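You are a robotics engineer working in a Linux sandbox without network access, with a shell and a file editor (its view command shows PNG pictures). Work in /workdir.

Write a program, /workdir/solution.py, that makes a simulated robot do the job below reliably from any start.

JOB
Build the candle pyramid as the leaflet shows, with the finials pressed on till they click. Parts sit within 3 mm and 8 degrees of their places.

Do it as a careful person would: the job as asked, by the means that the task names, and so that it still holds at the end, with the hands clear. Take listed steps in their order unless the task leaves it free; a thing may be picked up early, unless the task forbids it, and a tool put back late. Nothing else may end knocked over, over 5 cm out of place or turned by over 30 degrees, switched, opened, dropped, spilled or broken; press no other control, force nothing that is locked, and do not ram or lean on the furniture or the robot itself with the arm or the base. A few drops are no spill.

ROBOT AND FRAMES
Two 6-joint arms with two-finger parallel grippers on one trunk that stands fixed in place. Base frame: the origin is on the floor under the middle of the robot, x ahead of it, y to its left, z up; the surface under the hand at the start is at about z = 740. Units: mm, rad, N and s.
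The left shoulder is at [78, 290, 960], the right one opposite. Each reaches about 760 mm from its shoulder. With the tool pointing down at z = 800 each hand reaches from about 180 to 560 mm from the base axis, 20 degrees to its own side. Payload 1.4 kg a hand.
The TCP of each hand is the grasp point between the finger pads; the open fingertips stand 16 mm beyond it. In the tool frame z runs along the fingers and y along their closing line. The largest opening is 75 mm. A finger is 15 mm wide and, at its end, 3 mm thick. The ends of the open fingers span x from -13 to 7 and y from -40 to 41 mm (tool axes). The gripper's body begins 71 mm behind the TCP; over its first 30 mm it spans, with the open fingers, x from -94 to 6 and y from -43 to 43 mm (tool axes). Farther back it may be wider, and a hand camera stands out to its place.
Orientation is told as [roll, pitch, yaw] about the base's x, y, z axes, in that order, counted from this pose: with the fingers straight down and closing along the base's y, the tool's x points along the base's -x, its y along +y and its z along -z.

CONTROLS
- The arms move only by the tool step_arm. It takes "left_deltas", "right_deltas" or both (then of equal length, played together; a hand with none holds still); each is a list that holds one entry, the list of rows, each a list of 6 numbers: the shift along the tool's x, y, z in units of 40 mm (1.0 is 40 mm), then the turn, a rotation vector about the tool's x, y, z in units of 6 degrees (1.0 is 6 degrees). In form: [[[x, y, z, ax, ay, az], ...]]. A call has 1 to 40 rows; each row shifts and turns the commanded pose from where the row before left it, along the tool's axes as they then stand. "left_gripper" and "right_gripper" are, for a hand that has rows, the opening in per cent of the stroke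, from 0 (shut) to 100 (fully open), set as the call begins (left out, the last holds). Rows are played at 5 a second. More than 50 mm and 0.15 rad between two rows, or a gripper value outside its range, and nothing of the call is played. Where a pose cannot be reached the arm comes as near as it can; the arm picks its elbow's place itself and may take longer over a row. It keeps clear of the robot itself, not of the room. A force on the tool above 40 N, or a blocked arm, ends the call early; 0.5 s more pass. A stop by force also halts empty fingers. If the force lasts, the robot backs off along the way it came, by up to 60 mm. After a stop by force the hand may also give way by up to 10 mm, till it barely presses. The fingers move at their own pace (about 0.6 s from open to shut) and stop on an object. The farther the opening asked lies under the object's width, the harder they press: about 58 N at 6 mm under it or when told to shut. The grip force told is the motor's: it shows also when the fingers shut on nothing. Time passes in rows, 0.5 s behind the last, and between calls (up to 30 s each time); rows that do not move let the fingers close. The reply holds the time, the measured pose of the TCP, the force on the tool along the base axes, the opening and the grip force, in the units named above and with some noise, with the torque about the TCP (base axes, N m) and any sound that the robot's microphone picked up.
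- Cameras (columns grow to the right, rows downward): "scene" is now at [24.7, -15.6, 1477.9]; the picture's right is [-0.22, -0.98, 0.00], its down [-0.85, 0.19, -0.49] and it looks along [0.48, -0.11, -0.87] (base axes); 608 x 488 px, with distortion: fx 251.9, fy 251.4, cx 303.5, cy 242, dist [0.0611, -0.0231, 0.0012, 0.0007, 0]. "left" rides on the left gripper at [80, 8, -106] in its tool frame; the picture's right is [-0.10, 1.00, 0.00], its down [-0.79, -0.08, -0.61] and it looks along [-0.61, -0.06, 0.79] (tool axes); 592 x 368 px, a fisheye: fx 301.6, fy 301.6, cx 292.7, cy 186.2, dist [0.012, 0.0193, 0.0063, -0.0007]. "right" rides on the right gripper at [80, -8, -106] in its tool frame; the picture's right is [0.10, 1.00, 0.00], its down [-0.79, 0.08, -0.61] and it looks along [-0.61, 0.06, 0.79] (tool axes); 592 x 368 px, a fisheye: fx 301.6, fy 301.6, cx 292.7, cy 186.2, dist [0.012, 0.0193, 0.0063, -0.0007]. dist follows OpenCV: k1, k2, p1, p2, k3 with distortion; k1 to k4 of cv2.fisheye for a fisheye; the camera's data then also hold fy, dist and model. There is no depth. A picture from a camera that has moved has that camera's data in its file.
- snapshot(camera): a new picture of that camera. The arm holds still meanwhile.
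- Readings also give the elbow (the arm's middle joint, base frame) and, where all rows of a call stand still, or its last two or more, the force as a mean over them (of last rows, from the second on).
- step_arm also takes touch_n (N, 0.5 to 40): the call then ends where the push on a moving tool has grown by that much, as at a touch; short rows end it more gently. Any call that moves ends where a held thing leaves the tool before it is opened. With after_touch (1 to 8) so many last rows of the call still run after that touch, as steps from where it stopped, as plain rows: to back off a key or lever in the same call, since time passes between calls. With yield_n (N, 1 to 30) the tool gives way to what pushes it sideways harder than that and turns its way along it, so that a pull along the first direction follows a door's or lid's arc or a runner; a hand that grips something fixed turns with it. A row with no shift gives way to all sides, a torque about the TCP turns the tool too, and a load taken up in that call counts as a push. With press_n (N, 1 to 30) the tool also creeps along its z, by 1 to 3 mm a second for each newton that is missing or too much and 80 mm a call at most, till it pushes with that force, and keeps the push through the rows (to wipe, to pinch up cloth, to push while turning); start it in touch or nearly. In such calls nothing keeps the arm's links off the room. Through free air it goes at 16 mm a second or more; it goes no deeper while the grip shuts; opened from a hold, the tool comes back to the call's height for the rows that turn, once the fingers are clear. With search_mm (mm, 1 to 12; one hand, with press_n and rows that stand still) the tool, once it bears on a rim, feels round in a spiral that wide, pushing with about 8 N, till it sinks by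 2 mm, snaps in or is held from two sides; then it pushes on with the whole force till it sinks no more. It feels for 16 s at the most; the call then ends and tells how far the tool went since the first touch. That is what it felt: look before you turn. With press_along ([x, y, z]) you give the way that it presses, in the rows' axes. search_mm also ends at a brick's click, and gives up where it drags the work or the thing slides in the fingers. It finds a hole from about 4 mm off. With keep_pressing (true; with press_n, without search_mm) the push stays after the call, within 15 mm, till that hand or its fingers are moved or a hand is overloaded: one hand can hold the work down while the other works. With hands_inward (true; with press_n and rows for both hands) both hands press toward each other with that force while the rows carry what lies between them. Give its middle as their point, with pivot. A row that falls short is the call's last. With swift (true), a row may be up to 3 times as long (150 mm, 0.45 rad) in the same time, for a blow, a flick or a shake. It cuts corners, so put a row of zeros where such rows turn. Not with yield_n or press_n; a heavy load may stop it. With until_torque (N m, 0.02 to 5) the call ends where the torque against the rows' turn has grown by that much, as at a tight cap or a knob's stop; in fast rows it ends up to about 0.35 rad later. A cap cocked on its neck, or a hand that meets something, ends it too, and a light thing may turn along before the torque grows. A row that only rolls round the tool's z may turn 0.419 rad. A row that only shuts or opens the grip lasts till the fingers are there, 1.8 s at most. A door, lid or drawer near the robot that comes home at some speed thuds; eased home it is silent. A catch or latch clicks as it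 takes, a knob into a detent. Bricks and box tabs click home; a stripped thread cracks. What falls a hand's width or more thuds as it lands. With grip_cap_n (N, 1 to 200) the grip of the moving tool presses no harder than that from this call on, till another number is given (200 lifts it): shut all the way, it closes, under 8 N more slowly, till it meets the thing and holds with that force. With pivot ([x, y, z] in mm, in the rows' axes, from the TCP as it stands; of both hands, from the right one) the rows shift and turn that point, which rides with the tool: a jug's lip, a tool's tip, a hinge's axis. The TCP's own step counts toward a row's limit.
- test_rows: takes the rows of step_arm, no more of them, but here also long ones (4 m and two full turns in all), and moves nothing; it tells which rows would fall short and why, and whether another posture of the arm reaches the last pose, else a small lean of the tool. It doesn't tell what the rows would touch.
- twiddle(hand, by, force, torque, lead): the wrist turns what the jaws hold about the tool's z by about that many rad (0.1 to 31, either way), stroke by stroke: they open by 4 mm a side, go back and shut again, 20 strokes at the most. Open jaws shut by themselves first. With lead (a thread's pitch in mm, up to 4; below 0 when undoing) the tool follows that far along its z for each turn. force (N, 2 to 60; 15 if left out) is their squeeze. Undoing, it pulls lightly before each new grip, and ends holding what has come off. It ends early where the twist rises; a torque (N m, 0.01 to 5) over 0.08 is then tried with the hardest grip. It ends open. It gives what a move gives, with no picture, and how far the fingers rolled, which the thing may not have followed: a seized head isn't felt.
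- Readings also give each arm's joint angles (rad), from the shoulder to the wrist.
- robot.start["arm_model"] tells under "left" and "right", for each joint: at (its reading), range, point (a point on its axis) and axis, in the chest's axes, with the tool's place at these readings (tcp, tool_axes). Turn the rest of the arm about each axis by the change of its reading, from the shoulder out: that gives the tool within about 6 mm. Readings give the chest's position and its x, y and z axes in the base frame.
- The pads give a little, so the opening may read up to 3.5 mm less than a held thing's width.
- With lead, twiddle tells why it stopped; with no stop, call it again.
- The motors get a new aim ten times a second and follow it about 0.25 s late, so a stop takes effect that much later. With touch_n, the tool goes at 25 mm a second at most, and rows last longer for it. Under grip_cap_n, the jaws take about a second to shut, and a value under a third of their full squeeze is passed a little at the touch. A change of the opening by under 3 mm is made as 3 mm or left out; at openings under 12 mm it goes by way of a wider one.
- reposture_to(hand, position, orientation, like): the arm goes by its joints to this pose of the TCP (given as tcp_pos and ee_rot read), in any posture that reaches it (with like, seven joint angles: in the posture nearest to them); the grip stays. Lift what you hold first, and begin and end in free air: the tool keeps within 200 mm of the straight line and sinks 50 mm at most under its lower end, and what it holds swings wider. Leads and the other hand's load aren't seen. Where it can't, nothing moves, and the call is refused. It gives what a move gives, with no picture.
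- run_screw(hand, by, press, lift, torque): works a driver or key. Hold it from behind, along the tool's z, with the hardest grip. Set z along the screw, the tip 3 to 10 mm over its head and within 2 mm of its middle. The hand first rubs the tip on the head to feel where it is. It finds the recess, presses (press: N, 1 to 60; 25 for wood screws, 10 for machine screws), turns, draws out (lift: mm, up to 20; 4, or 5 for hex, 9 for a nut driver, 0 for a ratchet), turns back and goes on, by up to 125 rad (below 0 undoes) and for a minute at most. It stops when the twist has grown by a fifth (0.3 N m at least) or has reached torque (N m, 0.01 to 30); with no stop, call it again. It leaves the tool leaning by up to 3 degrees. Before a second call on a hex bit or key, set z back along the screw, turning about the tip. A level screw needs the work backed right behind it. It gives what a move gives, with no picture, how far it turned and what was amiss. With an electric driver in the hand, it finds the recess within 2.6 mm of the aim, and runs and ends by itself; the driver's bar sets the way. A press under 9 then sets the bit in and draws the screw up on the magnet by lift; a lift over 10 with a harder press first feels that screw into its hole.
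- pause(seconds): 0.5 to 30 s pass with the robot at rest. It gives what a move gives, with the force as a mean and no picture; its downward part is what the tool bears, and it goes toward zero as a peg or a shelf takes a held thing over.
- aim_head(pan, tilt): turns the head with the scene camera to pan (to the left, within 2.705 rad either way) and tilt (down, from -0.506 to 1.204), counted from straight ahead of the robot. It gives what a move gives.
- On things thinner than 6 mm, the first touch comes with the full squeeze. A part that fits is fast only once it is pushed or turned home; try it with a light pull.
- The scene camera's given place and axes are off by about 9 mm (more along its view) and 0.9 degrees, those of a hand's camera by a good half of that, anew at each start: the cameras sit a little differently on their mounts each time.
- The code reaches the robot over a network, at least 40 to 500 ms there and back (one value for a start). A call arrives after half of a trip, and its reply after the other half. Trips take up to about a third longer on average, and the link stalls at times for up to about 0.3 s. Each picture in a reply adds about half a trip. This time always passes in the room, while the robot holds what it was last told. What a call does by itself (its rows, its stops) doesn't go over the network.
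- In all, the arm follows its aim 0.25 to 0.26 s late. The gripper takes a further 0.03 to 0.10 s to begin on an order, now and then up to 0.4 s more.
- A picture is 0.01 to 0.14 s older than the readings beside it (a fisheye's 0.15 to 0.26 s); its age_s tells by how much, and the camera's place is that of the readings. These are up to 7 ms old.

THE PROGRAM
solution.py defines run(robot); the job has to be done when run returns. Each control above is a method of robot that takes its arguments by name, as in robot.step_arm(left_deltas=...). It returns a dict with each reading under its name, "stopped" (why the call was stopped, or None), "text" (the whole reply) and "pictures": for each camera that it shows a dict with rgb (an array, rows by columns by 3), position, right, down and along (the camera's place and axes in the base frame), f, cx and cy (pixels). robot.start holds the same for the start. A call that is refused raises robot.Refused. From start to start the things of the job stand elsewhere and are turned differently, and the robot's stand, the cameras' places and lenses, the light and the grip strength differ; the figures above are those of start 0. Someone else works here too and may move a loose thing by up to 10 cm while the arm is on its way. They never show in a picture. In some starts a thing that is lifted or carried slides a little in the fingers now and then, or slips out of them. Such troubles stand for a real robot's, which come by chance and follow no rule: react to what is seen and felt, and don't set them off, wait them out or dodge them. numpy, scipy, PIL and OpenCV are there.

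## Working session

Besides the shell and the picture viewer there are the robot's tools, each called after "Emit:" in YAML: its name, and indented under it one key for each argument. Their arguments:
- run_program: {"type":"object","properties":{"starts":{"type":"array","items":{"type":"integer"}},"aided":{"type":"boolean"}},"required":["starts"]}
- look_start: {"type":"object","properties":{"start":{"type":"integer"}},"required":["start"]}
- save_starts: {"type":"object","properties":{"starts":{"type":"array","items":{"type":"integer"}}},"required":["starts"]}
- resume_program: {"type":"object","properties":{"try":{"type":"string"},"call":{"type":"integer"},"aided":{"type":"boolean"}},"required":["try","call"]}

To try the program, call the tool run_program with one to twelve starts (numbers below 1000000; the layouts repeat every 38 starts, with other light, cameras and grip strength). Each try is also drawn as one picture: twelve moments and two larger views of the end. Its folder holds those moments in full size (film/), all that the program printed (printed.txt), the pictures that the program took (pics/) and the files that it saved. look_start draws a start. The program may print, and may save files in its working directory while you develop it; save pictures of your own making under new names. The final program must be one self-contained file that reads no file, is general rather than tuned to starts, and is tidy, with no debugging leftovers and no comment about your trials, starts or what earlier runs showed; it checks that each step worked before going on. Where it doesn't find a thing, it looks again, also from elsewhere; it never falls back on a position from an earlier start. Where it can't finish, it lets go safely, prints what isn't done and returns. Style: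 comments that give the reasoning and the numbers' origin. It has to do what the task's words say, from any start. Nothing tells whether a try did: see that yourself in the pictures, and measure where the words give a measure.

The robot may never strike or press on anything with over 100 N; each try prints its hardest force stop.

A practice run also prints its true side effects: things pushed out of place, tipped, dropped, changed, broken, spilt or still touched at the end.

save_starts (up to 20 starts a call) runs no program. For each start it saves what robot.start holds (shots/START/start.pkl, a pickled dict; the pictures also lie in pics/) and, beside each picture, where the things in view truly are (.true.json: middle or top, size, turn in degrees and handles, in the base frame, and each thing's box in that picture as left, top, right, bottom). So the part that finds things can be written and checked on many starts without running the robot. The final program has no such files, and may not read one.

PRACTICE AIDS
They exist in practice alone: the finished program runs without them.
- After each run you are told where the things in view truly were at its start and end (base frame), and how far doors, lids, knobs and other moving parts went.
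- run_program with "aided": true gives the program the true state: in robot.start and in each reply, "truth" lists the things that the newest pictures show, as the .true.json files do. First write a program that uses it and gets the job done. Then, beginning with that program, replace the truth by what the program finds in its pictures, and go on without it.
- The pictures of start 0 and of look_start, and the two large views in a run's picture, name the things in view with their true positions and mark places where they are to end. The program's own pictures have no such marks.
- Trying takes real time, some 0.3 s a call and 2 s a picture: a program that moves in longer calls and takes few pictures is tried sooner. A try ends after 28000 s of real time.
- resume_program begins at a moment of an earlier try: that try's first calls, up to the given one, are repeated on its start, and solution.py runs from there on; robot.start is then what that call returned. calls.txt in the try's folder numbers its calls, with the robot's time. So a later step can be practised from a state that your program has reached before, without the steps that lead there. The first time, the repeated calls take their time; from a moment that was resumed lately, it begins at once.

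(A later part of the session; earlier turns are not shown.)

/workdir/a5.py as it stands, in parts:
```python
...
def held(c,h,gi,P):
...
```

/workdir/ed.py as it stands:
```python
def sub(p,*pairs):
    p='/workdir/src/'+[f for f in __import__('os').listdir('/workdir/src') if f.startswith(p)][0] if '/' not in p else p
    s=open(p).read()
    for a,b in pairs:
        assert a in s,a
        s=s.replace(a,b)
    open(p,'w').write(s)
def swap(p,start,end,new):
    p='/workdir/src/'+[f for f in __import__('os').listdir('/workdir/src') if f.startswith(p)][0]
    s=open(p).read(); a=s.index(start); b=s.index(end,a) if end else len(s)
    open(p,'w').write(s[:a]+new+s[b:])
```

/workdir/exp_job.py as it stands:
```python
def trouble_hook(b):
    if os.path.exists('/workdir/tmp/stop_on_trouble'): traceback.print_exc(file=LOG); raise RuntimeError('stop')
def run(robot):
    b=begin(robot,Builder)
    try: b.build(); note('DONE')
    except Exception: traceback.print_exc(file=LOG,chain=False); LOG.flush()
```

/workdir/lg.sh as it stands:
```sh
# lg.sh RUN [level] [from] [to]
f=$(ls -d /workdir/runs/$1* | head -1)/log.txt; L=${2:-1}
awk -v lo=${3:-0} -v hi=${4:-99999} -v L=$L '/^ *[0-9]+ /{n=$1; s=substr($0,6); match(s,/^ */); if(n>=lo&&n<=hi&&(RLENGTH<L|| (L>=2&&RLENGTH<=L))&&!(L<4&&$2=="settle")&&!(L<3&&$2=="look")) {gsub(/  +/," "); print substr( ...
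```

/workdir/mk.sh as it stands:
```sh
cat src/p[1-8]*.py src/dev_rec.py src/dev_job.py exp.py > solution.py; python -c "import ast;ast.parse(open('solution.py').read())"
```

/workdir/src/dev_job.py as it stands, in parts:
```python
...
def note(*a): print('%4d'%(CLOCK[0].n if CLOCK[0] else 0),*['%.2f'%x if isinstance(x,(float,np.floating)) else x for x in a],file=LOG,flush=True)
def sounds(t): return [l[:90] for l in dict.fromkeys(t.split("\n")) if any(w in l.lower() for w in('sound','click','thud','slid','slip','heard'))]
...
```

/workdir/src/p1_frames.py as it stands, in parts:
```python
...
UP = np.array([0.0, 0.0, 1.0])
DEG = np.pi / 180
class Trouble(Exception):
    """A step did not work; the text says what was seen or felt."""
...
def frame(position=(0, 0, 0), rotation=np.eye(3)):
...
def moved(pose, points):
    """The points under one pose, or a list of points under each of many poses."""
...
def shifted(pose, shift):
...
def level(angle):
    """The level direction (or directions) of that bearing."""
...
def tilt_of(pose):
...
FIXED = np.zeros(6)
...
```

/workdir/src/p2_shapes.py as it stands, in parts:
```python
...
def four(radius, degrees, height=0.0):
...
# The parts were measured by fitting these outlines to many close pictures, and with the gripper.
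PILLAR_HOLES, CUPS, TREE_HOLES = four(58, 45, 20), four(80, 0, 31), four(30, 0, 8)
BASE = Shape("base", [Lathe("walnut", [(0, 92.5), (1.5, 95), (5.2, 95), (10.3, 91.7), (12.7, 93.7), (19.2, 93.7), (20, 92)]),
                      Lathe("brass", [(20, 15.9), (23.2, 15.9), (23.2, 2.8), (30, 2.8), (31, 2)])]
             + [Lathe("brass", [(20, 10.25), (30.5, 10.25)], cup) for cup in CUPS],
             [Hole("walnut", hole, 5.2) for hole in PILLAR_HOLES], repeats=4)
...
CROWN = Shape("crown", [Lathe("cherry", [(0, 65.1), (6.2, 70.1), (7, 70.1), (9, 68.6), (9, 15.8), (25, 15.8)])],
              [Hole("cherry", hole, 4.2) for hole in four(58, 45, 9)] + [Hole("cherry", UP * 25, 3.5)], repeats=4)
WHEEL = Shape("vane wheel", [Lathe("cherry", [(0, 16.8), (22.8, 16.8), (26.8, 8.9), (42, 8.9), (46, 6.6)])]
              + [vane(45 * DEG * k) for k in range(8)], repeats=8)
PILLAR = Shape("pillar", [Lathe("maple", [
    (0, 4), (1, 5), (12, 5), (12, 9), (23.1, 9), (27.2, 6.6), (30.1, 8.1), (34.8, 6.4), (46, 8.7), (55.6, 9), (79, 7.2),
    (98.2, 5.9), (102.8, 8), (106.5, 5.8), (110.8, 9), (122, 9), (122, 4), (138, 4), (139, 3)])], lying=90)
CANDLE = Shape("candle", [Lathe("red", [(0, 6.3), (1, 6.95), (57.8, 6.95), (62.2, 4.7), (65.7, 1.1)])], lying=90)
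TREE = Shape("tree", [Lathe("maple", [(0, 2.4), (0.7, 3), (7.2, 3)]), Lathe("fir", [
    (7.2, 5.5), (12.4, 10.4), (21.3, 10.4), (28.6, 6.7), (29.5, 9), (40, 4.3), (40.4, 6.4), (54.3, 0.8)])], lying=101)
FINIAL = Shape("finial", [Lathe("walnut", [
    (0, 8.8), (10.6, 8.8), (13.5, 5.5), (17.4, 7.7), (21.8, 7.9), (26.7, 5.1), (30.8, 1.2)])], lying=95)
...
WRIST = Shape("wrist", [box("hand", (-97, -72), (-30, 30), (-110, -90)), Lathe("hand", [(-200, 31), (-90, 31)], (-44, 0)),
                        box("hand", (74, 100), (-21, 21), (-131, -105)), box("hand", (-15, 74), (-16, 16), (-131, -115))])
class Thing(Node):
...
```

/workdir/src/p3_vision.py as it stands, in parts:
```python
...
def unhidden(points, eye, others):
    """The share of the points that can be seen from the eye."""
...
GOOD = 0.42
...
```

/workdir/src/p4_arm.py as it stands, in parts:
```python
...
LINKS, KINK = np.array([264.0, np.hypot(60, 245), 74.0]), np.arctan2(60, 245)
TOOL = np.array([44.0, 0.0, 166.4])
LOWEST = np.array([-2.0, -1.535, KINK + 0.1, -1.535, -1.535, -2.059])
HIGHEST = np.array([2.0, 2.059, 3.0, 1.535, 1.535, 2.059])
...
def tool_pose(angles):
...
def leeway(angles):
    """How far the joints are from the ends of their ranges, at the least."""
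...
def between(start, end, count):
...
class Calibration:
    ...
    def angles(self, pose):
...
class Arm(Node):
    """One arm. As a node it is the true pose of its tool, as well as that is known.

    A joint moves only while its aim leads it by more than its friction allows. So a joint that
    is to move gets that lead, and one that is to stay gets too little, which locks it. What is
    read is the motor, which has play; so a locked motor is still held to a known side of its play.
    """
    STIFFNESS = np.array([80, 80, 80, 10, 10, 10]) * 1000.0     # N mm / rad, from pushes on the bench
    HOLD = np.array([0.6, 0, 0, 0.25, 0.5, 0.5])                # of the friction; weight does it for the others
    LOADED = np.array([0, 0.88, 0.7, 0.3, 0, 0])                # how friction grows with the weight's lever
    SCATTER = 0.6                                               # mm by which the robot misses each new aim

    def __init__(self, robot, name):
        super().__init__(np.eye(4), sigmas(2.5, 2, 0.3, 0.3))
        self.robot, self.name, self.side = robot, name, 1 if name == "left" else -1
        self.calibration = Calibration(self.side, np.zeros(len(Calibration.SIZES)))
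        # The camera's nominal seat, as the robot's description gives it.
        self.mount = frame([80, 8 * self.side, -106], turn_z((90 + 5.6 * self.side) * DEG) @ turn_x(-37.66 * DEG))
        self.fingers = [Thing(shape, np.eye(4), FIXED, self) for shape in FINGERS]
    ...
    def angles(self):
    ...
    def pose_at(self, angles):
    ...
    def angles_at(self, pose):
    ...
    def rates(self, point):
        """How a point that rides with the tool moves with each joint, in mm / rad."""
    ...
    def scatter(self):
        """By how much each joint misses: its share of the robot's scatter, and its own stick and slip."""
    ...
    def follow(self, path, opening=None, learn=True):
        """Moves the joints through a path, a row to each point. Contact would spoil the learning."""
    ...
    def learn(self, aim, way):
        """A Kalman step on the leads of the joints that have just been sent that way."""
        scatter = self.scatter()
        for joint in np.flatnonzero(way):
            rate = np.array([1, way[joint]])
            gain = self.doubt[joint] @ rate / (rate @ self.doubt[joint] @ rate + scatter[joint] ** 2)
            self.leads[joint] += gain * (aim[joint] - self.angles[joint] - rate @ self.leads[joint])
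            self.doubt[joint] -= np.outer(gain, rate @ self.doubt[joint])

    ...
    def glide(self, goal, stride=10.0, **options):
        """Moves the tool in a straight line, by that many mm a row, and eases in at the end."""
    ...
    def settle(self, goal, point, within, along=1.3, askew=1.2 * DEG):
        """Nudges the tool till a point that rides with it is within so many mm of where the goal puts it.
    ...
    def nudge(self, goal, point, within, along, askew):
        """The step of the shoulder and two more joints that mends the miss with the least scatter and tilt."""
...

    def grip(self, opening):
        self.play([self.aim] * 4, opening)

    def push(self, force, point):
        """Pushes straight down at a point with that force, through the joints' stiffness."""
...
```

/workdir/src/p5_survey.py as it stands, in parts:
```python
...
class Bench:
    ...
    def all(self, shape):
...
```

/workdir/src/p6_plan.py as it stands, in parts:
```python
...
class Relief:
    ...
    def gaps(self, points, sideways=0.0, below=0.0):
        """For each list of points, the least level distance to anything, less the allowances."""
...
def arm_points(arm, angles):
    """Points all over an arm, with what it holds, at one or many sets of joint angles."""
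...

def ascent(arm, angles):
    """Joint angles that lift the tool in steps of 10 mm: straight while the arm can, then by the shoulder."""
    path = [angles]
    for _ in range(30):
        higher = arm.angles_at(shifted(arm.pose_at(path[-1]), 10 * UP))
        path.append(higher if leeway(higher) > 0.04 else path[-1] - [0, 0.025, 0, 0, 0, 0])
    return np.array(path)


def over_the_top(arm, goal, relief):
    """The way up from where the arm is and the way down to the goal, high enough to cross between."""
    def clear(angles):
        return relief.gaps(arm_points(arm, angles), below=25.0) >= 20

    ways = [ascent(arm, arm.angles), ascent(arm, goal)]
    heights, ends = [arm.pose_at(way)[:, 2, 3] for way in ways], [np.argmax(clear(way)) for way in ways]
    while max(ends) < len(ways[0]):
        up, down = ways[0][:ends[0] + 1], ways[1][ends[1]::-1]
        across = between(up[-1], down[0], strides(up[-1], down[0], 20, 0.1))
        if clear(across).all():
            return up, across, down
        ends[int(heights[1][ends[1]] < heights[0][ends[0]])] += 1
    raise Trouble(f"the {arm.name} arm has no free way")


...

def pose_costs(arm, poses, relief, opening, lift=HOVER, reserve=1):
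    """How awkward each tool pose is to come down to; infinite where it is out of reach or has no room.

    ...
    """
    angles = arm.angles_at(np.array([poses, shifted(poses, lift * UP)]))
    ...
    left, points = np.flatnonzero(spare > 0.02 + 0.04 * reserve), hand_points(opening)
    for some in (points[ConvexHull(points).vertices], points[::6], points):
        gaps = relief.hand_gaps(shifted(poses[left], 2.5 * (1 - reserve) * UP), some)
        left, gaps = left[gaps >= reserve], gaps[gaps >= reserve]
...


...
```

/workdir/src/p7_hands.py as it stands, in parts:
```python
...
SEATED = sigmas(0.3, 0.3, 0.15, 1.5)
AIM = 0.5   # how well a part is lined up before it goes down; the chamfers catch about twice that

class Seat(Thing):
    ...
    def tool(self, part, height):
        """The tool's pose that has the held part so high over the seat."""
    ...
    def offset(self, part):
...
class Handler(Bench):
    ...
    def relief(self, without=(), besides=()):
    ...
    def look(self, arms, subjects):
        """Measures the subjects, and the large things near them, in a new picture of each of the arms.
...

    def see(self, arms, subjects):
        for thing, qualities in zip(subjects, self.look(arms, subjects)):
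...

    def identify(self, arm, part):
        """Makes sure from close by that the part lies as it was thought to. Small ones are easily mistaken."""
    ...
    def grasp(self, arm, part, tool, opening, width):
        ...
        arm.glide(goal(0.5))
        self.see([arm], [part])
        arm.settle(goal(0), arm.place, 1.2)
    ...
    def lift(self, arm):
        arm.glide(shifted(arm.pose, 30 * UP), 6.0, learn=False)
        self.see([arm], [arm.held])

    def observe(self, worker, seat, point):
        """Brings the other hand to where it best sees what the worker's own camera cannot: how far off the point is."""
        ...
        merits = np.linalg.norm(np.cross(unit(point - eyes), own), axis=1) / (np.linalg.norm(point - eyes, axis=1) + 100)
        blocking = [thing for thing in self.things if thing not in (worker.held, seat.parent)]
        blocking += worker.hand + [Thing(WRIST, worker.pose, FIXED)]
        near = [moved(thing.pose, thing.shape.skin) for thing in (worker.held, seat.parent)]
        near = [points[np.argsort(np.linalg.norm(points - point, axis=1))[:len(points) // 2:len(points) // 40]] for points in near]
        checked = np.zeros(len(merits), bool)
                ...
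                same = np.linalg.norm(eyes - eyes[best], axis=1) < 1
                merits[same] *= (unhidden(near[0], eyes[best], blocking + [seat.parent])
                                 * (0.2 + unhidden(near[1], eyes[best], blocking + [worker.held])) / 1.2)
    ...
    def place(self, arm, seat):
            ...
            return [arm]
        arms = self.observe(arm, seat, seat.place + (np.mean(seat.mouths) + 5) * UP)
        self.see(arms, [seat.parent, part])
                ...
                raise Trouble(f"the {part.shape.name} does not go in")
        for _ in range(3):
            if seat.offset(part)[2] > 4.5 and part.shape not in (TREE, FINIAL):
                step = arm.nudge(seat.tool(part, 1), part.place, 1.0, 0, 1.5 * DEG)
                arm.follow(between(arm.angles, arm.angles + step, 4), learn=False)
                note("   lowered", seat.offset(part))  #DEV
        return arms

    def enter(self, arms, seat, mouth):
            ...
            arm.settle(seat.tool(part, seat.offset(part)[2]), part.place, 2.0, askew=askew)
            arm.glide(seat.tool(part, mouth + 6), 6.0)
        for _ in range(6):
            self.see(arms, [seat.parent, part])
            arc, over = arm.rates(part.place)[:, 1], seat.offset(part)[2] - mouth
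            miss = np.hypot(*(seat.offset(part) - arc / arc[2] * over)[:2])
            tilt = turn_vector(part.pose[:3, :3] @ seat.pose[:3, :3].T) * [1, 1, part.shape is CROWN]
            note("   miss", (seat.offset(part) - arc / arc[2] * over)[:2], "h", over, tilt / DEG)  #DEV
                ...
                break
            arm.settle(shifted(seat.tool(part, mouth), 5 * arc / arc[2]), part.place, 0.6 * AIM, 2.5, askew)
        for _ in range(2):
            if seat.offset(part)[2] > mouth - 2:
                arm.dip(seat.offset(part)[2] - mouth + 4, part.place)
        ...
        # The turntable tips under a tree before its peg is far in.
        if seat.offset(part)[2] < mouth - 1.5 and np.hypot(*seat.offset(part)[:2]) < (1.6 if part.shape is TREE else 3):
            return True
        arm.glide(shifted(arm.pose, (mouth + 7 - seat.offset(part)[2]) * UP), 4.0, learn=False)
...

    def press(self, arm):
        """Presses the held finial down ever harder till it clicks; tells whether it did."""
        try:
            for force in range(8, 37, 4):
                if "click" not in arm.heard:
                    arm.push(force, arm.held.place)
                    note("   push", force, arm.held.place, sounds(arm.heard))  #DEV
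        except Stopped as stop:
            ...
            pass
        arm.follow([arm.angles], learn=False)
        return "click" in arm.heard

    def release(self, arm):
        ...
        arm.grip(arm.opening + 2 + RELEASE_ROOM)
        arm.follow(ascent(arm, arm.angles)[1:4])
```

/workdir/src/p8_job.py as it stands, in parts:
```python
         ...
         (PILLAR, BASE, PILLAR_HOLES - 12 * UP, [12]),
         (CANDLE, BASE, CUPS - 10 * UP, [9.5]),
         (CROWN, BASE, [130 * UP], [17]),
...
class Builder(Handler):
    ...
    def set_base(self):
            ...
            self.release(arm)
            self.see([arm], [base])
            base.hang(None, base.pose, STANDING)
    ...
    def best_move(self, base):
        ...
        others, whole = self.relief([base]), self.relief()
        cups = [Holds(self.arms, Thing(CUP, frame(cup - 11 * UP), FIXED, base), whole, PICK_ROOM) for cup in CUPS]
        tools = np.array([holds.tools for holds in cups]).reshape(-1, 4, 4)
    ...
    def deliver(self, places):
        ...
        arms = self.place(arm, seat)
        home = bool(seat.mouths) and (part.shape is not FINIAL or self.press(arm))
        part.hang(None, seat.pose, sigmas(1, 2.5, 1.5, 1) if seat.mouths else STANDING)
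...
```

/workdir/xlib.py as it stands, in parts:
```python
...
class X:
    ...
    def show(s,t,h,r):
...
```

```bash
cd /workdir && cp exp_job.py exp.py && cat mock2.py && bash lg.sh 027_start0 5 528 640 | head -70
```

```text
"""Runs solution.py's job on a saved survey with a friction-band arm and no vision. usage: mock2.py N"""
import os; os.environ['OMP_NUM_THREADS']='1'; os.environ['OPENBLAS_NUM_THREADS']='1'
import sys,pickle
N=sys.argv[1]; os.makedirs(f'/workdir/tmp/m{N}',exist_ok=True); os.chdir(f'/workdir/tmp/m{N}')
exec(compile(open('/workdir/solution.py').read(),'/workdir/solution.py','exec'))
rng=np.random.default_rng(0); B=[None]
class Mock:
    class Refused(Exception): pass
    def __init__(s):
        s.start=pickle.load(open(f'/workdir/shots/{int(N)%38}/start.pkl','rb')); s.t=0
        s.q={h:Arm(s,h).motors for h in('left','right')}; s.P={h:tool_pose(q) for h,q in s.q.items()}; s.o={h:75. for h in s.q}; s.w=18
    def rep(s):
        r=dict(text='click',stopped=None,time_s=s.t,pictures={})
        for h,f in(('left',-1),('right',1)):
            q=s.q[h]; P=tool_pose(q); r[h+'_tcp_pos']=P[:3,3]+[60,-300*f,960]; r[h+'_ee_rot']=Rotation.from_matrix(P[:3,:3]@attitude(0,0)).as_euler('xyz')
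            r[h+'_joint angles']=[f*q[0],q[1],0,q[2],q[3],f*q[4]+np.pi/2,f*q[5]]; r[h+'_opening']=s.o[h]; r[h+'_wrist_force']=[0,0,0]
        return r
    def step_arm(s,**k):
        s.t+=.7; F=np.array([0.0135, 0.024, 0.018, 0.024, 0.022, 0.017])
        for h in s.q:
            e=rng.normal(size=3)*.3
            if h+'_gripper' in k: s.o[h]=k[h+'_gripper']*.75 or s.w-1.5
            for row in k.get(h+'_deltas',[[]])[0]:
                row=np.array(row); assert np.linalg.norm(row[:3])<1.25 and np.linalg.norm(row[3:])<1.43
                s.P[h]=s.P[h]@twist(row*np.repeat([40,6*DEG],3)); a=tool_angles(shifted(s.P[h],e)); s.q[h]=np.clip(s.q[h],a-F,a+F); s.t+=.2
        return s.rep()
    def pause(s,**k): return s.rep()
    aim_head=pause
def survey(b):
    d=pickle.load(open(f'/workdir/tmp/survey_{N}.pkl','rb')); b.clutter=d['clutter']; b.bare=d['bare']; b.errors=[0]; S={s.name:s for s in ALL_SHAPES}
    b.things=[Thing(S[k],p,STANDING) for k,p in d['things']]
    for a,(c,m) in zip(b.arms,d['cal']): a.calibration=Calibration(a.side,c if len(c)==22 else np.r_[c[:10],0,0,0,c[16:]]); a.mount=m; a.drop_trim(); a.sweep(a.parked)
Bench.survey=survey; Handler.look=lambda s,arms,sub,*a,**k:np.full((len(sub),len(arms)),.8); M=Mock(); _pick=Handler.grasp; Handler.identify=lambda *a:None
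def pick(s,arm,part,tool,opening,width): M.w=width; _pick(s,arm,part,tool,opening,width)
Handler.grasp=pick; checkpoint=lambda b,l='':note('CHECKPOINT',l,'t=%.0f cpu=%.0f'%(M.t,time.process_time())); _place=Handler.place; _rel=Handler.release; LAST=[None]
def place(s,arm,seat,spin): LAST[0]=seat.pose@spin; return _place(s,arm,seat,spin)
def release(s,arm):
    p=arm.held; _rel(s,arm)
    if p: p.local=LAST[0]

if os.path.exists('/workdir/mock_more.py'): exec(open('/workdir/mock_more.py').read())
run(M)
 528 CHECKPOINT pillar t=972 cpu=75
 528 FETCH candle for [601.12 -14.09 760.91] cost 4.17
 528 pick [343.39 73.82 776.87] tilt 0 left 1.23 [ 0.85 -0.15 -0.5 ]
 530 settle 0 [-0.08 0.06 0.18] [-0.11 0.08 -0.16]
 532 look 89 wi96 lo88 ca93 arm [ 0.8 -0.9 -0.9]
 533 settle 1 [ 0.23 -0.75 0.78] [ 0.23 0.01 -0.12]
 535 look 90 wi88 lo79 ca75 arm [ 0.7 0.5 -0.1]
 538 settle 3 [ 0.37 -0.88 0.72] [ 0.32 0.24 -0.19]
 538 at grasp [-0.37 0.88 -0.72]
 539 opening 12.90 14 [43.82 -1.09 30.25]
 541 look 91 wi96 lo87 ca88 arm [-0.5 -0.1 0. ]
 541 deliver SEAT [601.24 -14.07 793.76] 3.11 [ 0.19 -0.83 -0.53]
 557 settle 13 [ 4.95 -2.21 26.89] [ 1.87 4.26 -0.35]
 558 observer [-107.25 -185.76 179.98] 0.44 254 191
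 561 settle 2 [ 0.27 -0.02 -0.07] [ 0.02 0.59 -0.32]
 564 look 92 tu74 lo67 ba61 ca86 | ba71 ca90 arm [-2.1 -1.6 -0. ]
 578 settle 13 [16.98 -2.09 25.87] [ 4.73 3.25 -8.86]
 581 look 93 tu76 lo61 ba62 ca84 | ba57 ca79 arm [0.3 4.2 1.1]
 581 miss [ 1.8 -2.84] h -4.82 [ 1.78 4.54 -0. ]
 595 settle 13 [-0.1 -0.52 1.12] [0.25 0.38 0.79]
 597 look 94 tu78 ba63 ca86 | ba65 ca81 arm [-0.7 2.7 0.3]
 597 miss [ 5.96 -0.39] h 4.95 [ 2.48 0.91 -0. ]
 611 settle 13 [ 0.21 0.26 -0.15] [0.36 0.23 0.53]
 613 look 95 tu83 ba62 ca87 | ba66 ca83 arm [-0.5 -0.5 0.7]
 613 miss [-0.4 0.27] h 5.22 [2.03 0.76 0. ]
 623 settle 10 [-0.2 -0.02 -0.81] [ 0.3 -0. -0.18]
 625 look 96 tu79 ba61 ca86 | ba66 ca91 arm [ 0.2 -0.3 0.2]
 625 miss [-0.37 0.15] h 5.43 [ 0.52 0.22 -0. ]
 626 dipped [-0.22 0.06 -2.3 ] []
 628 look 97 tu82 ba62 ca83 | ca86 arm [-0.5 -0. 0.1]
 628 seen [-0.15 0.03 -1.58]
 629 lowered [ 0.13 -0.73 5.2 ]
 630 lowered [ 0.16 -0.74 5.02]
 631 lowered [ 0.28 -0.46 4.93]
 636 look 98 tu79 ba72 ca91 | ba63 ca89 arm [ 0.5 0. -0.5]
 636 RESULT [ 0.49 -1.32 4.84] 1.70
 638 FETCH candle for [591.92 -5.86 760.93] cost 4.25
 638 pick [592.62 -7.36 798.62] tilt 2 left 2.28 [ 0.28 -0.8 -0.52]
<run_path>.Trouble: the candle does not go in
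RuntimeError: stop
```

```bash
cd /workdir && cat > tmp/e1.py <<'EOF'
import sys; sys.path.insert(0,'/workdir')
from ed import *
sub('p4',("KINK + 0.1, -1.535, -1.535, -2.059])","KINK + 0.3, -1.535, -1.535, -2.059])"),
("LOWEST = np","# The elbow is kept bent: near straight, the least error in an aim swings it far, or flips it.\nLOWEST = np"),
("""            gain = self.doubt[joint] @ rate / (rate @ self.doubt[joint] @ rate + scatter[joint] ** 2)
            self.leads[joint] += gain * (aim[joint] - self.angles[joint] - rate @ self.leads[joint])
""","""            spread = np.sqrt(rate @ self.doubt[joint] @ rate + scatter[joint] ** 2)
            gain = self.doubt[joint] @ rate / spread ** 2
            self.leads[joint] += gain * np.clip(aim[joint] - self.angles[joint] - rate @ self.leads[joint], -3 * spread, 3 * spread)
"""))
swap('p6','def ascent','def over_the_top','''def ascent(arm, angles, relief, steps=30):
    """Joint angles that lift the tool in steps of 10 mm.

    It goes straight up at first and while the elbow is well bent. After that it draws back as
    well, or the shoulder alone lifts it, whichever has more room.
    """
    path = [angles]
    for step in range(steps):
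        here = path[-1]
        shifts = 10 * UP - np.array([[0], [4], [8]]) * level(here[0])
        ways = np.r_[arm.angles_at(shifted(arm.pose_at(here), shifts)), [here - [0, 0.02, 0, 0, 0, 0]]]
        straightening = (min(here[2], KINK + 0.65) - ways[:, 2]).clip(0) * (step > 2)
        costs = np.array([0, 0.3, 0.6, 1]) + 30 * straightening + 100 * (leeway(ways) < min(leeway(here), 0.04) - 1e-6)
        if costs.argmin() > 0:
            costs += 10 / relief.gaps(arm_points(arm, ways)).clip(0.5, 20)
        path.append(ways[costs.argmin()])
    return np.array(path)


''')
sub('p6',("ways = [ascent(arm, arm.angles), ascent(arm, goal)]","ways = [ascent(arm, arm.angles, relief), ascent(arm, goal, relief)]"),
("""    for some in (points[ConvexHull(points).vertices], points[::6], points):
""","""    corners = points[ConvexHull(points).vertices]
    left = left[body_gaps(angles[left], corners) > 4 * reserve]
    for some in (corners, points[::6], points):
"""),
("def pose_costs(",'''def body_gaps(angles, points):
    """How far a hand stays from where the robot, which goes by its readings, guards its own platform and arm roots."""
    tools = shifted(tool_pose(angles), [60, 0, 960])
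    x, _, z = np.moveaxis(moved(tools, points[points[:, 0] < 20]), -1, 0)
    from_root = np.linalg.norm(moved(tools, -120 * UP[None])[:, 0, :2] - [60, 0], axis=1)
    return np.minimum(np.maximum(x - 170, z - 910).min(-1), from_root - 175)


def pose_costs('''))
sub('p7',("arm.follow(ascent(arm, arm.angles)[1:4])","arm.follow(ascent(arm, arm.angles, self.relief(), 3)[1:])"),
("AIM = 0.5   # how well a part is lined up before it goes down; the chamfers catch about twice that","AIM = 0.65  # how well a part is lined up before it goes down; the chamfers catch nearly twice that"),
("""        arms = self.observe(arm, seat, seat.place""","""        arm.settle(seat.tool(part, seat.lift), part.place, 2.0)
        arms = self.observe(arm, seat, seat.place"""),
("""        for _ in range(3):
            if seat.offset(part)[2] > 4.5 and part.shape not in (TREE, FINIAL):
                step = arm.nudge(seat.tool(part, 1), part.place, 1.0, 0, 1.5 * DEG)
                arm.follow(between(arm.angles, arm.angles + step, 4), learn=False)
                note("   lowered", seat.offset(part))  #DEV
""","""        if seat.offset(part)[2] > 4.5 and part.shape not in (TREE, FINIAL):
            step = arm.nudge(seat.tool(part, 1), part.place, 1.0, 0, 1.5 * DEG)
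            arm.follow(between(arm.angles, arm.angles + step, 4), learn=False)
            note("   lowered", seat.offset(part))  #DEV
"""),
("""            arm.glide(seat.tool(part, mouth + 6), 6.0)
        for _ in range(6):
            self.see(arms, [seat.parent, part])
""","""            arm.glide(seat.tool(part, mouth + 6), 6.0)
        for _ in range(6):
            arc = arm.rates(part.place)[:, 1]
            arm.settle(shifted(seat.tool(part, mouth), 5 * arc / arc[2]), part.place, 0.65 * AIM, 2.5, askew)
            self.see(arms, [seat.parent, part])
"""),
("""                break
            arm.settle(shifted(seat.tool(part, mouth), 5 * arc / arc[2]), part.place, 0.6 * AIM, 2.5, askew)
""","""                break
"""),
("""        if seat.offset(part)[2] < mouth - 1.5 and np.hypot(*seat.offset(part)[:2]) < (1.6 if part.shape is TREE else 3):
""","""        depth, aside = mouth - seat.offset(part)[2], np.hypot(*seat.offset(part)[:2])
        if depth > 1.5 and aside < (min(1 + 0.4 * depth, 3) if part.shape is TREE else 3) or depth > 0.7 and aside < 0.7:
"""),
('''    def press(self, arm):
''','''    def press(self, arm, seat, arms):
'''),
("""for force in range(8, 37, 4):""","""for force in range(4, 37 if arm.held.shape is FINIAL else 21, 4):"""),
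("""note("   push", force, arm.held.place, sounds(arm.heard))  #DEV""","""note("   push", force, seat.offset(arm.held), sounds(arm.heard)); self.look(arms, [arm.held]); note("     seen", seat.offset(arm.held), tilt_of(arm.held.pose) / DEG)  #DEV"""))
sub('p8',("home = bool(seat.mouths) and (part.shape is not FINIAL or self.press(arm))","home = bool(seat.mouths) and (part.shape not in (FINIAL, CANDLE) or self.press(arm, seat, arms) or part.shape is CANDLE)"))
EOF
python tmp/e1.py && bash mk.sh && (for n in 0 3; do python mock2.py $n >/dev/null 2>&1 & done; wait; for n in 5 1; do python mock2.py $n >/dev/null 2>&1 & done; wait; for n in 0 3 5 1; do echo == $n; grep -E "FETCH|TROUBLE|DONE|Error|CLEAR|base move|station" tmp/m$n/log.txt | cut -c1-110 | awk '{$1=$1};1' | sed 's/FETCH //; s/for \[[^]]*\]//' | tr '\n' ';'; echo; done)
```

```text
== 0
2 base move [-14.14 14.14 0. ] 28.00 11.03 4.16;2 base move [-20. 0. 0.] 28.00 4.50 4.22;2 base move [-40. 0. 0.] 28.00 3.48 4.19;2 base move [0. 0. 0.] -42.00 3.15 4.28;2 base move [-14.14 14.14 0. ] -42.00 2.70 4.29;2 base move [-20. 0. 0.] -42.00 2.60 4.28;2 base move [-20. 0. 0.] 42.00 2.22 4.36;2 base move [-40. 0. 0.] 42.00 1.86 4.42;11 turntable  cost 1.88;33 tree  cost 2.04;57 tree  cost 3.83;76 tree  cost 3.58;94 tree  cost 6.11;115 pillar  cost 1.92;135 pillar  cost 1.90;157 pillar  cost 1.78;177 pillar  cost 1.78;204 candle  cost 3.10;229 candle  cost 2.74;252 candle  cost 1.89;280 candle  cost 1.98;307 crown  cost 1.92;329 finial  cost 4.80;351 finial  cost 6.07;374 finial  cost 14.46;380 deliver station [ 468. -308. 748.43] 1.53 [ 0. 0.34 -0.94];387 finial  cost 4.15;405 finial  cost 9.79;426 fan shaft  cost 2.01;453 vane wheel  cost 2.22;475 DONE;
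== 3
2 turntable  cost 1.79;23 tree  cost 1.85;42 tree  cost 2.34;60 tree  cost 2.51;81 tree  cost inf;81 TROUBLE no part for this step can be got at;try: b.build(); note('DONE');note("TROUBLE", trouble); trouble_hook(self) #DEV;if os.path.exists('/workdir/tmp/stop_on_trouble'): traceback.print_exc(file=LOG); raise RuntimeError('stop;RuntimeError: stop;
== 5
2 CLEAR finial [571.08 57.8 748.43] inf;9 deliver station [324. 36. 748.43] 0.83 [ 0.35 -0.35 -0.87];17 turntable  cost 1.90;40 tree  cost 1.78;65 tree  cost 12.12;90 tree  cost inf;90 TROUBLE no part for this step can be got at;try: b.build(); note('DONE');note("TROUBLE", trouble); trouble_hook(self) #DEV;if os.path.exists('/workdir/tmp/stop_on_trouble'): traceback.print_exc(file=LOG); raise RuntimeError('stop;RuntimeError: stop;
== 1
2 base move [-14.14 14.14 0. ] -14.00 11.24 4.13;2 base move [-20. 0. 0.] -14.00 9.17 4.13;2 base move [-14.14 -14.14 0. ] -14.00 7.65 4.12;2 base move [0. 0. 0.] -28.00 4.97 4.17;2 base move [0. 0. 0.] 28.00 3.78 4.16;2 base move [-20. 0. 0.] -28.00 3.29 4.17;2 base move [-20. 0. 0.] 28.00 3.25 4.16;2 base move [-56.57 -56.57 0. ] 0.00 2.89 4.12;2 base move [-40. 0. 0.] -28.00 2.74 4.16;2 base move [-40. 0. 0.] 28.00 2.42 4.15;2 base move [0. 0. 0.] 42.00 2.01 4.22;11 turntable  cost 2.01;33 tree  cost 2.16;52 tree  cost 3.89;75 tree  cost 3.67;101 tree  cost inf;101 TROUBLE no part for this step can be got at;try: b.build(); note('DONE');note("TROUBLE", trouble); trouble_hook(self) #DEV;if os.path.exists('/workdir/tmp/stop_on_trouble'): traceback.print_exc(file=LOG); raise RuntimeError('stop;RuntimeError: stop;
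```

```bash
cd /workdir && echo /workdir/runs/027_start0/state528.pkl > tmp/resume.txt && touch tmp/stop_on_trouble
```

```text
(no output)
```

Emit:
resume_program:
  try: "027_start0"
  call: 528
  aided: true

```text
start 0: the program ran to its end; ended at 1548 s after 348 calls; force stops 0; side effects: none; picture: runs/029_start0/film.png
truly, at the start (base frame, mm): pyramid base middle [585.0, -49.0, 755.0], turned -89.0 degrees; maple turntable middle [421.0, -306.0, 753.0], turned -14.0 degrees; cherry crown middle [585.0, -240.0, 752.0], turned -90.0 degrees; fan shaft middle [358.0, -184.0, 825.0], turned -90.0 degrees; vane wheel middle [608.0, 164.0, 763.0], turned -79.0 degrees; maple pillar middle [388.0, 221.0, 822.0], turned -85.0 degrees; turned tree middle [413.0, 6.0, 767.0], turned -91.0 degrees; red candle middle [334.0, 217.0, 780.0], turned -85.0 degrees; maple pillar middle [392.0, 174.0, 822.0], turned -85.0 degrees; turned tree middle [462.0, 83.0, 767.0], turned -58.0 degrees; red candle middle [338.0, 169.0, 780.0], turned -85.0 degrees; maple pillar middle [396.0, 126.0, 822.0], turned -85.0 degrees; turned tree middle [314.0, -151.0, 767.0], turned 135.0 degrees; red candle middle [342.0, 121.0, 780.0], turned -85.0 degrees; maple pillar middle [400.0, 78.0, 822.0], turned -85.0 degrees; turned tree middle [473.0, -200.0, 767.0], turned 84.0 degrees
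truly, at the end (base frame, mm): pyramid base middle [527.0, -54.0, 755.0], turned -53.0 degrees; maple turntable middle [526.0, -54.0, 776.0], turned 33.0 degrees; cherry crown middle [527.0, -54.0, 883.0], turned -53.0 degrees; fan shaft middle [358.0, -184.0, 825.0], turned -90.0 degrees; vane wheel middle [608.0, 164.0, 763.0], turned -79.0 degrees; maple pillar middle [469.0, -46.0, 819.0], turned -108.0 degrees; turned tree middle [543.0, -79.0, 791.0], turned -125.0 degrees; red candle middle [463.0, -103.0, 796.0], turned -138.0 degrees; maple pillar middle [519.0, -111.0, 818.0], turned -90.0 degrees; turned tree middle [501.0, -70.0, 791.0], turned 38.0 degrees; red candle middle [478.0, 10.0, 796.0], turned -88.0 degrees; maple pillar middle [535.0, 3.0, 818.0], turned -101.0 degrees; turned tree middle [510.0, -29.0, 791.0], turned 107.0 degrees; red candle middle [575.0, -118.0, 796.0], turned -67.0 degrees; maple pillar middle [584.0, -62.0, 819.0], turned -110.0 degrees; turned tree middle [551.0, -38.0, 791.0], turned 97.0 degrees
Trouble: the base is not where it was expected.
```

```bash
cd /workdir; bash lg.sh 029 3 | grep -v settle | cut -c1-110
```

```text
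 528 FETCH candle for [601.12 -14.09 760.91] cost 4.35
 528 pick [343.39 73.82 776.87] tilt 0 left 1.23 [ 0.85 -0.15 -0.5 ]
 532 look 1 wi95 lo88 ca93 arm [ 0.9 -0.9 -0.9]
 536 look 2 wi88 lo80 ca77 arm [0.7 0.4 0.6]
 539 at grasp [ 0.57 -0.82 0.56]
 540 opening 12.90 14 [45.54 0.68 29.98]
 542 look 3 wi96 lo88 ca90 arm [-0.6 0. -0.3]
 542 deliver SEAT [601.24 -14.07 793.76] 4.14 [ 0.18 -0.82 -0.54]
 549 observer [-107.25 -185.76 179.98] 0.47 245 185
 564 look 4 tu80 lo60 ba61 ca87 | ba68 ca85 arm [-1.4 -1.2 0.8]
 573 look 5 tu82 lo70 ba64 ca88 | ba66 ca82 arm [-0.3 0.1 0.1]
 573 miss [-0.07 -0.26] h 5.79 [-0.2 0.2 0. ]
 574 dipped [-0.62 -0.05 -1.71] []
 575 dipped [-0.59 -0.04 -1.69] []
 577 look 6 tu85 ba61 ca85 | ba61 va78 ca80 arm [ 0.1 -0.5 -1. ]
 577 seen [-0.34 -0.36 -1.17]
 578 lowered [ 0.3 -0.67 8.14]
 579 push 4 [-1.46 0.69 4.65] []
 581 look 7 tu81 ba61 ca85 | ba64 va76 ca83 arm [-2.3 0.5 -1.1]
 582 push 8 [-2.4 2.92 -2.39] []
 584 look 8 tu85 ba59 ca83 | ba62 ca74 arm [-2.3 0.8 0.3]
 585 push 12 [-1.74 0.98 -2.61] []
 587 look 9 tu86 ba60 ca83 | ba60 ca76 arm [-2.2 0.8 -0.4]
 588 push 16 [-1.08 0.3 -2.22] []
 590 look 10 tu87 ba58 ca83 | ba62 ca76 arm [-1.6 0.4 -0.3]
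 591 push 20 [-2.61 1.22 -3.89] []
 593 look 11 tu83 ba60 ca84 | ba60 ca70 arm [-3.1 1.2 -0.9]
 599 look 12 tu21 lo60 ba45 ca88 | ba57 ca70 arm [ 8.7 -5.4 -1. ]
 599 RESULT [0.16 0.06 3.51] 2.25
 601 FETCH candle for [599.56 -11.78 760.6 ] cost 7.30
 601 pick [600.25 -12.16 796.95] tilt 2 left 4.01 [ 0.21 -0.82 -0.53]
 605 look 13 tu81 ba59 ca92 arm [-1.9 -0.8 1.5]
 609 look 14 tu89 ba58 ca82 arm [ 0. -0. -0.2]
 613 at grasp [-0.08 0.33 -1.29]
 614 opening 12.80 14 [40.12 -0.39 35.42]
 616 look 15 tu68 ba61 ca90 arm [-0.9 4.2 1.7]
 616 deliver SEAT [596.14 -7.71 793.56] 1.82 [ 0.25 -0.81 -0.53]
 620 observer [-107.25 -185.76 179.98] 0.50 247 171
 623 look 16 tu69 lo61 ba62 ca89 | tu72 ba63 ca90 arm [-1.9 0.8 1.4]
 628 look 17 tu79 lo64 ba59 ca89 | tu95 ba58 ca93 arm [-0. -0.3 -0.2]
 628 miss [ 0.07 -0.58] h 3.75 [0.26 0.18 0. ]
 629 dipped [-0.23 -0.39 -1.33] []
 630 dipped [-0.25 -0.27 -1.16] []
 632 look 18 tu78 ba58 ca87 | tu94 va82 ca91 arm [-0. -0.5 0. ]
 632 seen [-0.3 -0.16 -1.02]
 633 lowered [ 0.35 -0.93 8.5 ]
 634 push 4 [-1.46 0.9 5.07] []
 636 look 19 tu81 ba59 ca87 | tu93 ca89 arm [-2.1 0.8 -1.2]
 637 push 8 [-3.4 3.67 -1.92] []
 639 look 20 tu82 ba55 ca84 | tu88 ca87 arm [-2.3 0.7 0.7]
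 640 push 12 [-2.41 1.24 -2.62] []
 642 look 21 tu85 ba56 ca83 | tu89 ca83 arm [-2.3 1. -0.6]
 643 push 16 [-2.75 2.18 -3.87] []
 645 look 22 tu84 ba55 ca83 | tu90 ca87 arm [-3.8 1. -0.5]
 646 push 20 [-0.85 0.45 -1.5 ] []
 648 look 23 tu85 ba57 ca85 | tu85 ca84 arm [-1. 0.2 -0.4]
 654 look 24 tu49 cr91 ba59 ca91 | tu88 ba54 ca92 arm [11.5 -4.5 1. ]
 654 RESULT [ 0.29 -0.59 -0.69] 1.92
 656 CHECKPOINT candle t=1173 cpu=12
 656 FETCH candle for [ 576.26 -115.83 760.03] cost 2.54
 656 pick [339.1 121.9 776.87] tilt 0 right 1.06 [ 0.43 0.75 -0.5 ]
 662 look 25 wi94 ca92 arm [1. 0.4 1.5]
 666 look 26 wi87 ca78 arm [-0. -0.4 1.3]
 667 at grasp [ 0.32 -0.02 -0.6 ]
 668 opening 12.80 14 [44.33 0.43 29.63]
 670 look 27 wi93 ca86 arm [ 0. 0.3 -0.6]
 670 deliver SEAT [ 576.46 -116.06 792.88] 1.45 [ 0.17 0.84 -0.51]
 678 observer [-107.25 185.76 179.98] 0.38 209 189
 681 look 28 tu81 lo56 ba64 ca84 | cr81 ba73 ca85 arm [-1.2 -1.7 0.8]
 690 look 29 tu81 ba58 ca84 | cr78 ba62 ca84 arm [ 0.6 -0.1 0.2]
 690 miss [ 0.44 -0.71] h 2.55 [ 0.22 0.25 -0. ]
 697 look 30 tu85 ba59 ca84 | cr82 ba70 ca86 arm [-0.2 0.3 0.1]
 697 miss [0.13 0.1 ] h 5.54 [-0.03 -0. -0. ]
 698 dipped [-0.37 0.06 -1.66] []
 699 dipped [-0.25 0.14 -1.56] []
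 701 look 31 tu80 ba57 ca81 | cr84 ca80 arm [-0.3 -0.1 -0.3]
 701 seen [-0.25 -0.09 -1.03]
 702 lowered [0.55 0.68 4.82]
 703 push 4 [-0.65 -1.37 1.66] []
 705 look 32 tu84 ba57 ca81 | cr90 ca82 arm [-2.5 0.3 0.2]
 706 push 8 [-2.81 -2.83 -2.19] []
 708 look 33 tu75 ba54 ca80 | cr89 ca74 arm [-2.3 -0.4 -0.1]
 709 push 12 [-1.58 -1.05 -2.01] []
 711 look 34 tu79 ba55 ca80 | cr89 ca73 arm [-1.9 -0.6 -0.4]
 712 push 16 [-2.47 -0.92 -2.46] []
 714 look 35 tu76 ba55 ca80 | cr88 ca74 arm [-2.3 -1.4 -0.7]
 715 push 20 [-1.77 -0.58 -1.94] []
 717 look 36 tu78 ba53 ca80 | cr89 ca71 arm [-1.4 -1.2 -0.9]
 723 look 37 tu76 ba53 ca89 | cr74 ba62 ca88 arm [10.6 4.5 -0.4]
 723 RESULT [-1.23 0.49 -0.24] 1.35
 725 CHECKPOINT candle t=1292 cpu=17
 725 FETCH candle for [475.45 8.75 761.41] cost 1.86
 725 pick [334.49 169.55 776.86] tilt 0 left 0.85 [ 0.47 -0.17 -0.87]
 730 look 38 wi96 lo93 ca91 arm [ 0.7 -0.2 -0. ]
 733 look 39 wi96 lo93 ca91 arm [-0. 0.2 0.5]
 734 at grasp [ 0.95 -0.02 0.55]
 735 opening 12.90 14 [28.11 -0.11 50.53]
 737 look 40 wi96 lo93 ca91 arm [ 0.1 0. -0.6]
 737 deliver SEAT [475.66 8.81 794.25] 0.95 [ 0.48 -0.19 -0.86]
 740 observer [-193.66 -193.66 58.22] 0.51 639 119
 744 look 41 tu75 cr72 ba68 ca91 | tu73 lo96 ba65 ca93 arm [-0.5 -1.9 0.9]
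 749 look 42 tu85 cr73 ba69 ca91 | tu74 lo96 ba66 ca95 arm [ 0.1 -0.3 -0. ]
 749 miss [ 0.55 -0.38] h 6.45 [-0.55 -0.92 -0. ]
 752 look 43 tu78 cr72 ba69 ca91 | tu74 lo96 ba66 ca95 arm [-0.3 0. -0.1]
 752 miss [ 0.32 -0.14] h 6.31 [-0.47 -0.84 -0. ]
 753 dipped [-0.4 0.13 -2.17] []
 755 look 44 tu51 ba67 ca89 | tu80 ba64 ca95 arm [-0.1 -0.1 -0.1]
 755 seen [-0.04 -0.05 -2.25]
 756 lowered [ 0.69 -0.45 5.45]
 757 push 4 [-1.76 0.17 2.93] []
 759 look 45 tu73 ba68 ca87 | tu81 ba65 ca96 arm [-1.6 0.5 -0.2]
 760 push 8 [-1.47 0.46 -2.69] []
 762 look 46 tu61 ba67 ca85 | tu77 ba66 ca93 arm [-1.1 0.1 -0.9]
 763 push 12 [-1.96 0.4 -2.86] []
 765 look 47 tu61 ba68 ca87 | tu77 ba62 ca96 arm [-1.4 0.2 -0.5]
 766 push 16 [-3.86 0.83 -3.95] []
 768 look 48 tu70 ba67 ca86 | tu78 ba59 ca96 arm [-3.2 0.4 -1. ]
 769 push 20 [-1.72 1.27 -2.97] []
 771 look 49 tu74 ba67 ca87 | tu79 ba62 ca96 arm [-1.6 -0.4 -0.7]
 777 look 50 tu48 cr67 ba66 ca91 | tu70 lo96 ba65 ca96 arm [10.2 -1.2 2.3]
 777 RESULT [ 0.06 -0.19 -1.79] 1.44
 779 CHECKPOINT candle t=1376 cpu=22
 779 FETCH candle for [ 460.74 -102.78 761.12] cost 1.97
 779 pick [330.33 217.95 776.86] tilt 0 right 0.96 [ 0.38 0.66 -0.64]
 785 look 51 va66 ca88 arm [ 0.6 -0.4 0.5]
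 788 look 52 wi94 va67 ca85 arm [-0.3 -0.4 1.8]
 789 at grasp [-0.75 -0.19 -0.28]
 790 opening 12.90 14 [39.25 -0.37 38.99]
 792 look 53 wi94 va66 ca89 arm [0.1 0.2 0.1]
 792 deliver SEAT [ 460.84 -102.83 793.97] 0.88 [ 0.74 0.11 -0.67]
 796 observer [-136.94 237.19 58.22] 0.45 407 156
 799 look 54 tu75 cr74 ba59 ca89 | tu63 lo95 ba63 ca97 arm [-0.7 0.3 1.5]
 804 look 55 cr75 ba57 ca88 | tu66 lo95 ba63 ca95 arm [ 0. 0.2 -0. ]
 804 miss [-0.28 -0.29] h 5.91 [ 0.71 -0.26 -0. ]
 805 dipped [-0.4 -0.42 -1.64] []
 806 dipped [-0.32 -0.42 -1.63] []
 808 look 56 ba56 ca87 | tu66 lo95 ca93 arm [-0.2 0.1 -0.3]
 808 seen [-0.48 -0.29 -1.3 ]
 809 lowered [-0. 0.3 4.02]
 810 push 4 [-1.95 -0.3 1.81] []
 812 look 57 ba59 ca86 | tu66 lo95 ca95 arm [-1.9 -0.2 -0.4]
 813 push 8 [-3.82 -0.43 -2.25] []
 815 look 58 ba57 ca84 | tu60 lo94 ca96 arm [-2.3 0. 0.4]
 816 push 12 [-2.46 -1.27 -2.69] []
 818 look 59 ba57 ca84 | tu64 lo95 ca96 arm [-2.4 0.8 -0.4]
 819 push 16 [-3.41 -1.63 -3.16] []
 821 look 60 ba56 ca84 | tu62 lo94 ca96 arm [-3.5 0.8 -0.1]
 822 push 20 [-2.31 -0.53 -3.57] []
 824 look 61 ba54 ca85 | tu65 lo95 ca96 arm [-2.9 0.3 -0.9]
 830 look 62 cr77 ba54 ca93 | tu63 lo95 ba63 ca96 arm [13.4 -1.9 1. ]
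 830 RESULT [ 0.19 -0.18 -1.26] 1.39
 831 CHECKPOINT candle t=1468 cpu=27
 831 FETCH crown for [524.16 -53.8 870.04] cost 1.90
 831 pick [ 580.26 -239.41 752.26] tilt 0 right 0.95 [ 0.64 0. -0.77]
 836 look 63 cr69 arm [-0.9 1.1 0.3]
 839 look 64 cr71 arm [ 0.1 0. -0.3]
 842 at grasp [-0.96 -0.52 -0.75]
 843 opening 30.80 32.00 [13.51 0.49 24.46]
 845 look 65 cr63 arm [0. 0. 0.]
 845 deliver SEAT [524.24 -53.82 882.54] 0.83 [ 0.51 0.39 -0.77]
 855 observer [ 70.89 264.55 58.22] 0.31 472 218
 858 look 66 ba66 cr65 | lo86 cr57 arm [-1.2 -0.3 1.3]
 867 look 67 ba60 cr62 | lo82 cr55 arm [-0.6 0.2 0.5]
 867 miss [ 0.22 -0.14] h 4.76 [-0.19 0.17 0.06]
 868 dipped [-0.77 -0.34 -5.22] []
 870 look 68 cr62 | lo84 cr58 arm [-0.6 0. -0. ]
 870 seen [-0.37 -0.01 -4.78]
 871 lowered [1. 0.56 1.62]
 876 look 69 cr68 | lo85 cr59 arm [-0.5 -0.1 0.6]
 876 TROUBLE the base is not where it was expected
<run_path>.Trouble: the base is not where it was expected
RuntimeError: stop
```

```bash
cd /workdir && cat > tmp/e2.py <<'EOF'
import sys; sys.path.insert(0,'/workdir')
from ed import *
swap('p7','    def see(','    def identify','''    def see(self, arms, part, landmarks=()):
        """Measures a part against some landmarks, of which one at least has to show."""
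        good = (self.look(arms, [*landmarks, part]) > GOOD).any(1)
        if not good[-1] or landmarks and not good[:-1].any():
            raise Trouble(f"the {(landmarks[0] if good[-1] else part).shape.name} is not where it was expected")

    def landmarks(self, seat):
        """What shows where a seat is: its carrier, and what stands closer to it than most of that does."""
        return [seat.parent, *self.all({CROWN: PILLAR, FINIAL: CROWN, WHEEL: CROWN}.get(seat.shape))]

''')
swap('p7','    def press(','    def release','''    def press(self, arm, seat):
        """Presses the held part down ever harder: a finial till it clicks, a candle till it is at the bottom."""
        part, home = arm.held, False
        for force in range(4, 41, 4):
            try:
                arm.push(force, part.place)
            except Stopped:
                note("   push stopped", force, arm.heard[-300:])  #DEV
                break
            note("   push", force, seat.offset(part), sounds(arm.heard))  #DEV
            home = part.shape is CANDLE and force >= 12 and seat.offset(part)[2] + Arm.GIVE * force < 1
            if home or "click" in arm.heard:
                break
        arm.relax()
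        return home or "click" in arm.heard

''')
sub('p7',("self.see([arm], [part])","self.see([arm], part)"),("self.see([arm], [arm.held])","self.see([arm], arm.held)"),
("self.see(arms, [seat.parent, part])","self.see(arms, part, self.landmarks(seat))"),
("""        blocking = [thing for thing in self.things if thing not in (worker.held, seat.parent)]
        blocking += worker.hand + [Thing(WRIST, worker.pose, FIXED)]
        near = [moved(thing.pose, thing.shape.skin) for thing in (worker.held, seat.parent)]
""","""        mates = self.all(PILLAR) if seat.shape is CROWN else [seat.parent]
        blocking = [thing for thing in self.things if thing not in (worker.held, *mates)]
        blocking += worker.hand + [Thing(WRIST, worker.pose, FIXED)]
        near = [np.vstack([moved(thing.pose, thing.shape.skin) for thing in things]) for things in ([worker.held], mates)]
"""),
("unhidden(near[0], eyes[best], blocking + [seat.parent])","unhidden(near[0], eyes[best], blocking + mates)"),
("""        arm.follow([arm.angles], learn=False)
        arm.grip(""","""        arm.relax()
        arm.grip("""))
sub('p4',("    def grip(self, opening):","""    def relax(self):
        self.follow([self.angles], learn=False)

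    def grip(self, opening):"""),
("    SCATTER = 0.6 ","    GIVE = 0.25                                                 # mm / N by which the readings sink under a push\n    SCATTER = 0.6 "))
sub('p8',("self.see([arm], [base])","self.see([arm], base)"),
("self.see(arms, [seat.parent, part])","self.see(arms, part, self.landmarks(seat))"),
("self.press(arm, seat, arms) or part.shape is CANDLE)","self.press(arm, seat))"),
("(CANDLE, BASE, CUPS - 10 * UP, [9.5])","(CANDLE, BASE, CUPS, [10.5])"),("frame(cup - 11 * UP)","frame(cup)"))
sub('p2',("four(80, 0, 31)","four(80, 0, 20)"))
EOF
python tmp/e2.py && grep -n "CUPS" src/p*.py | cut -c1-120; bash mk.sh && python mock2.py 0 2>&1 | tail -3; tail -2 tmp/m0/log.txt; echo /workdir/runs/029_start0/state831.pkl > tmp/resume.txt; tail -3 runs/029_start0/calls.txt | cut -c1-100
```

```text
src/p2_shapes.py:194:PILLAR_HOLES, CUPS, TREE_HOLES = four(58, 45, 20), four(80, 0, 20), four(30, 0, 8)
src/p2_shapes.py:197:             + [Lathe("brass", [(20, 10.25), (30.5, 10.25)], cup) for cup in CUPS],
src/p8_job.py:7:         (CANDLE, BASE, CUPS, [10.5]),
src/p8_job.py:93:        cups = [Holds(self.arms, Thing(CUP, frame(cup), FIXED, base), whole, PICK_ROOM) for cup in CUPS
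 475 CHECKPOINT vane wheel t=1290 cpu=47
 477 DONE
874 1547.0 s step_arm
875 1547.2 s snapshot
876 1547.5 s snapshot
```

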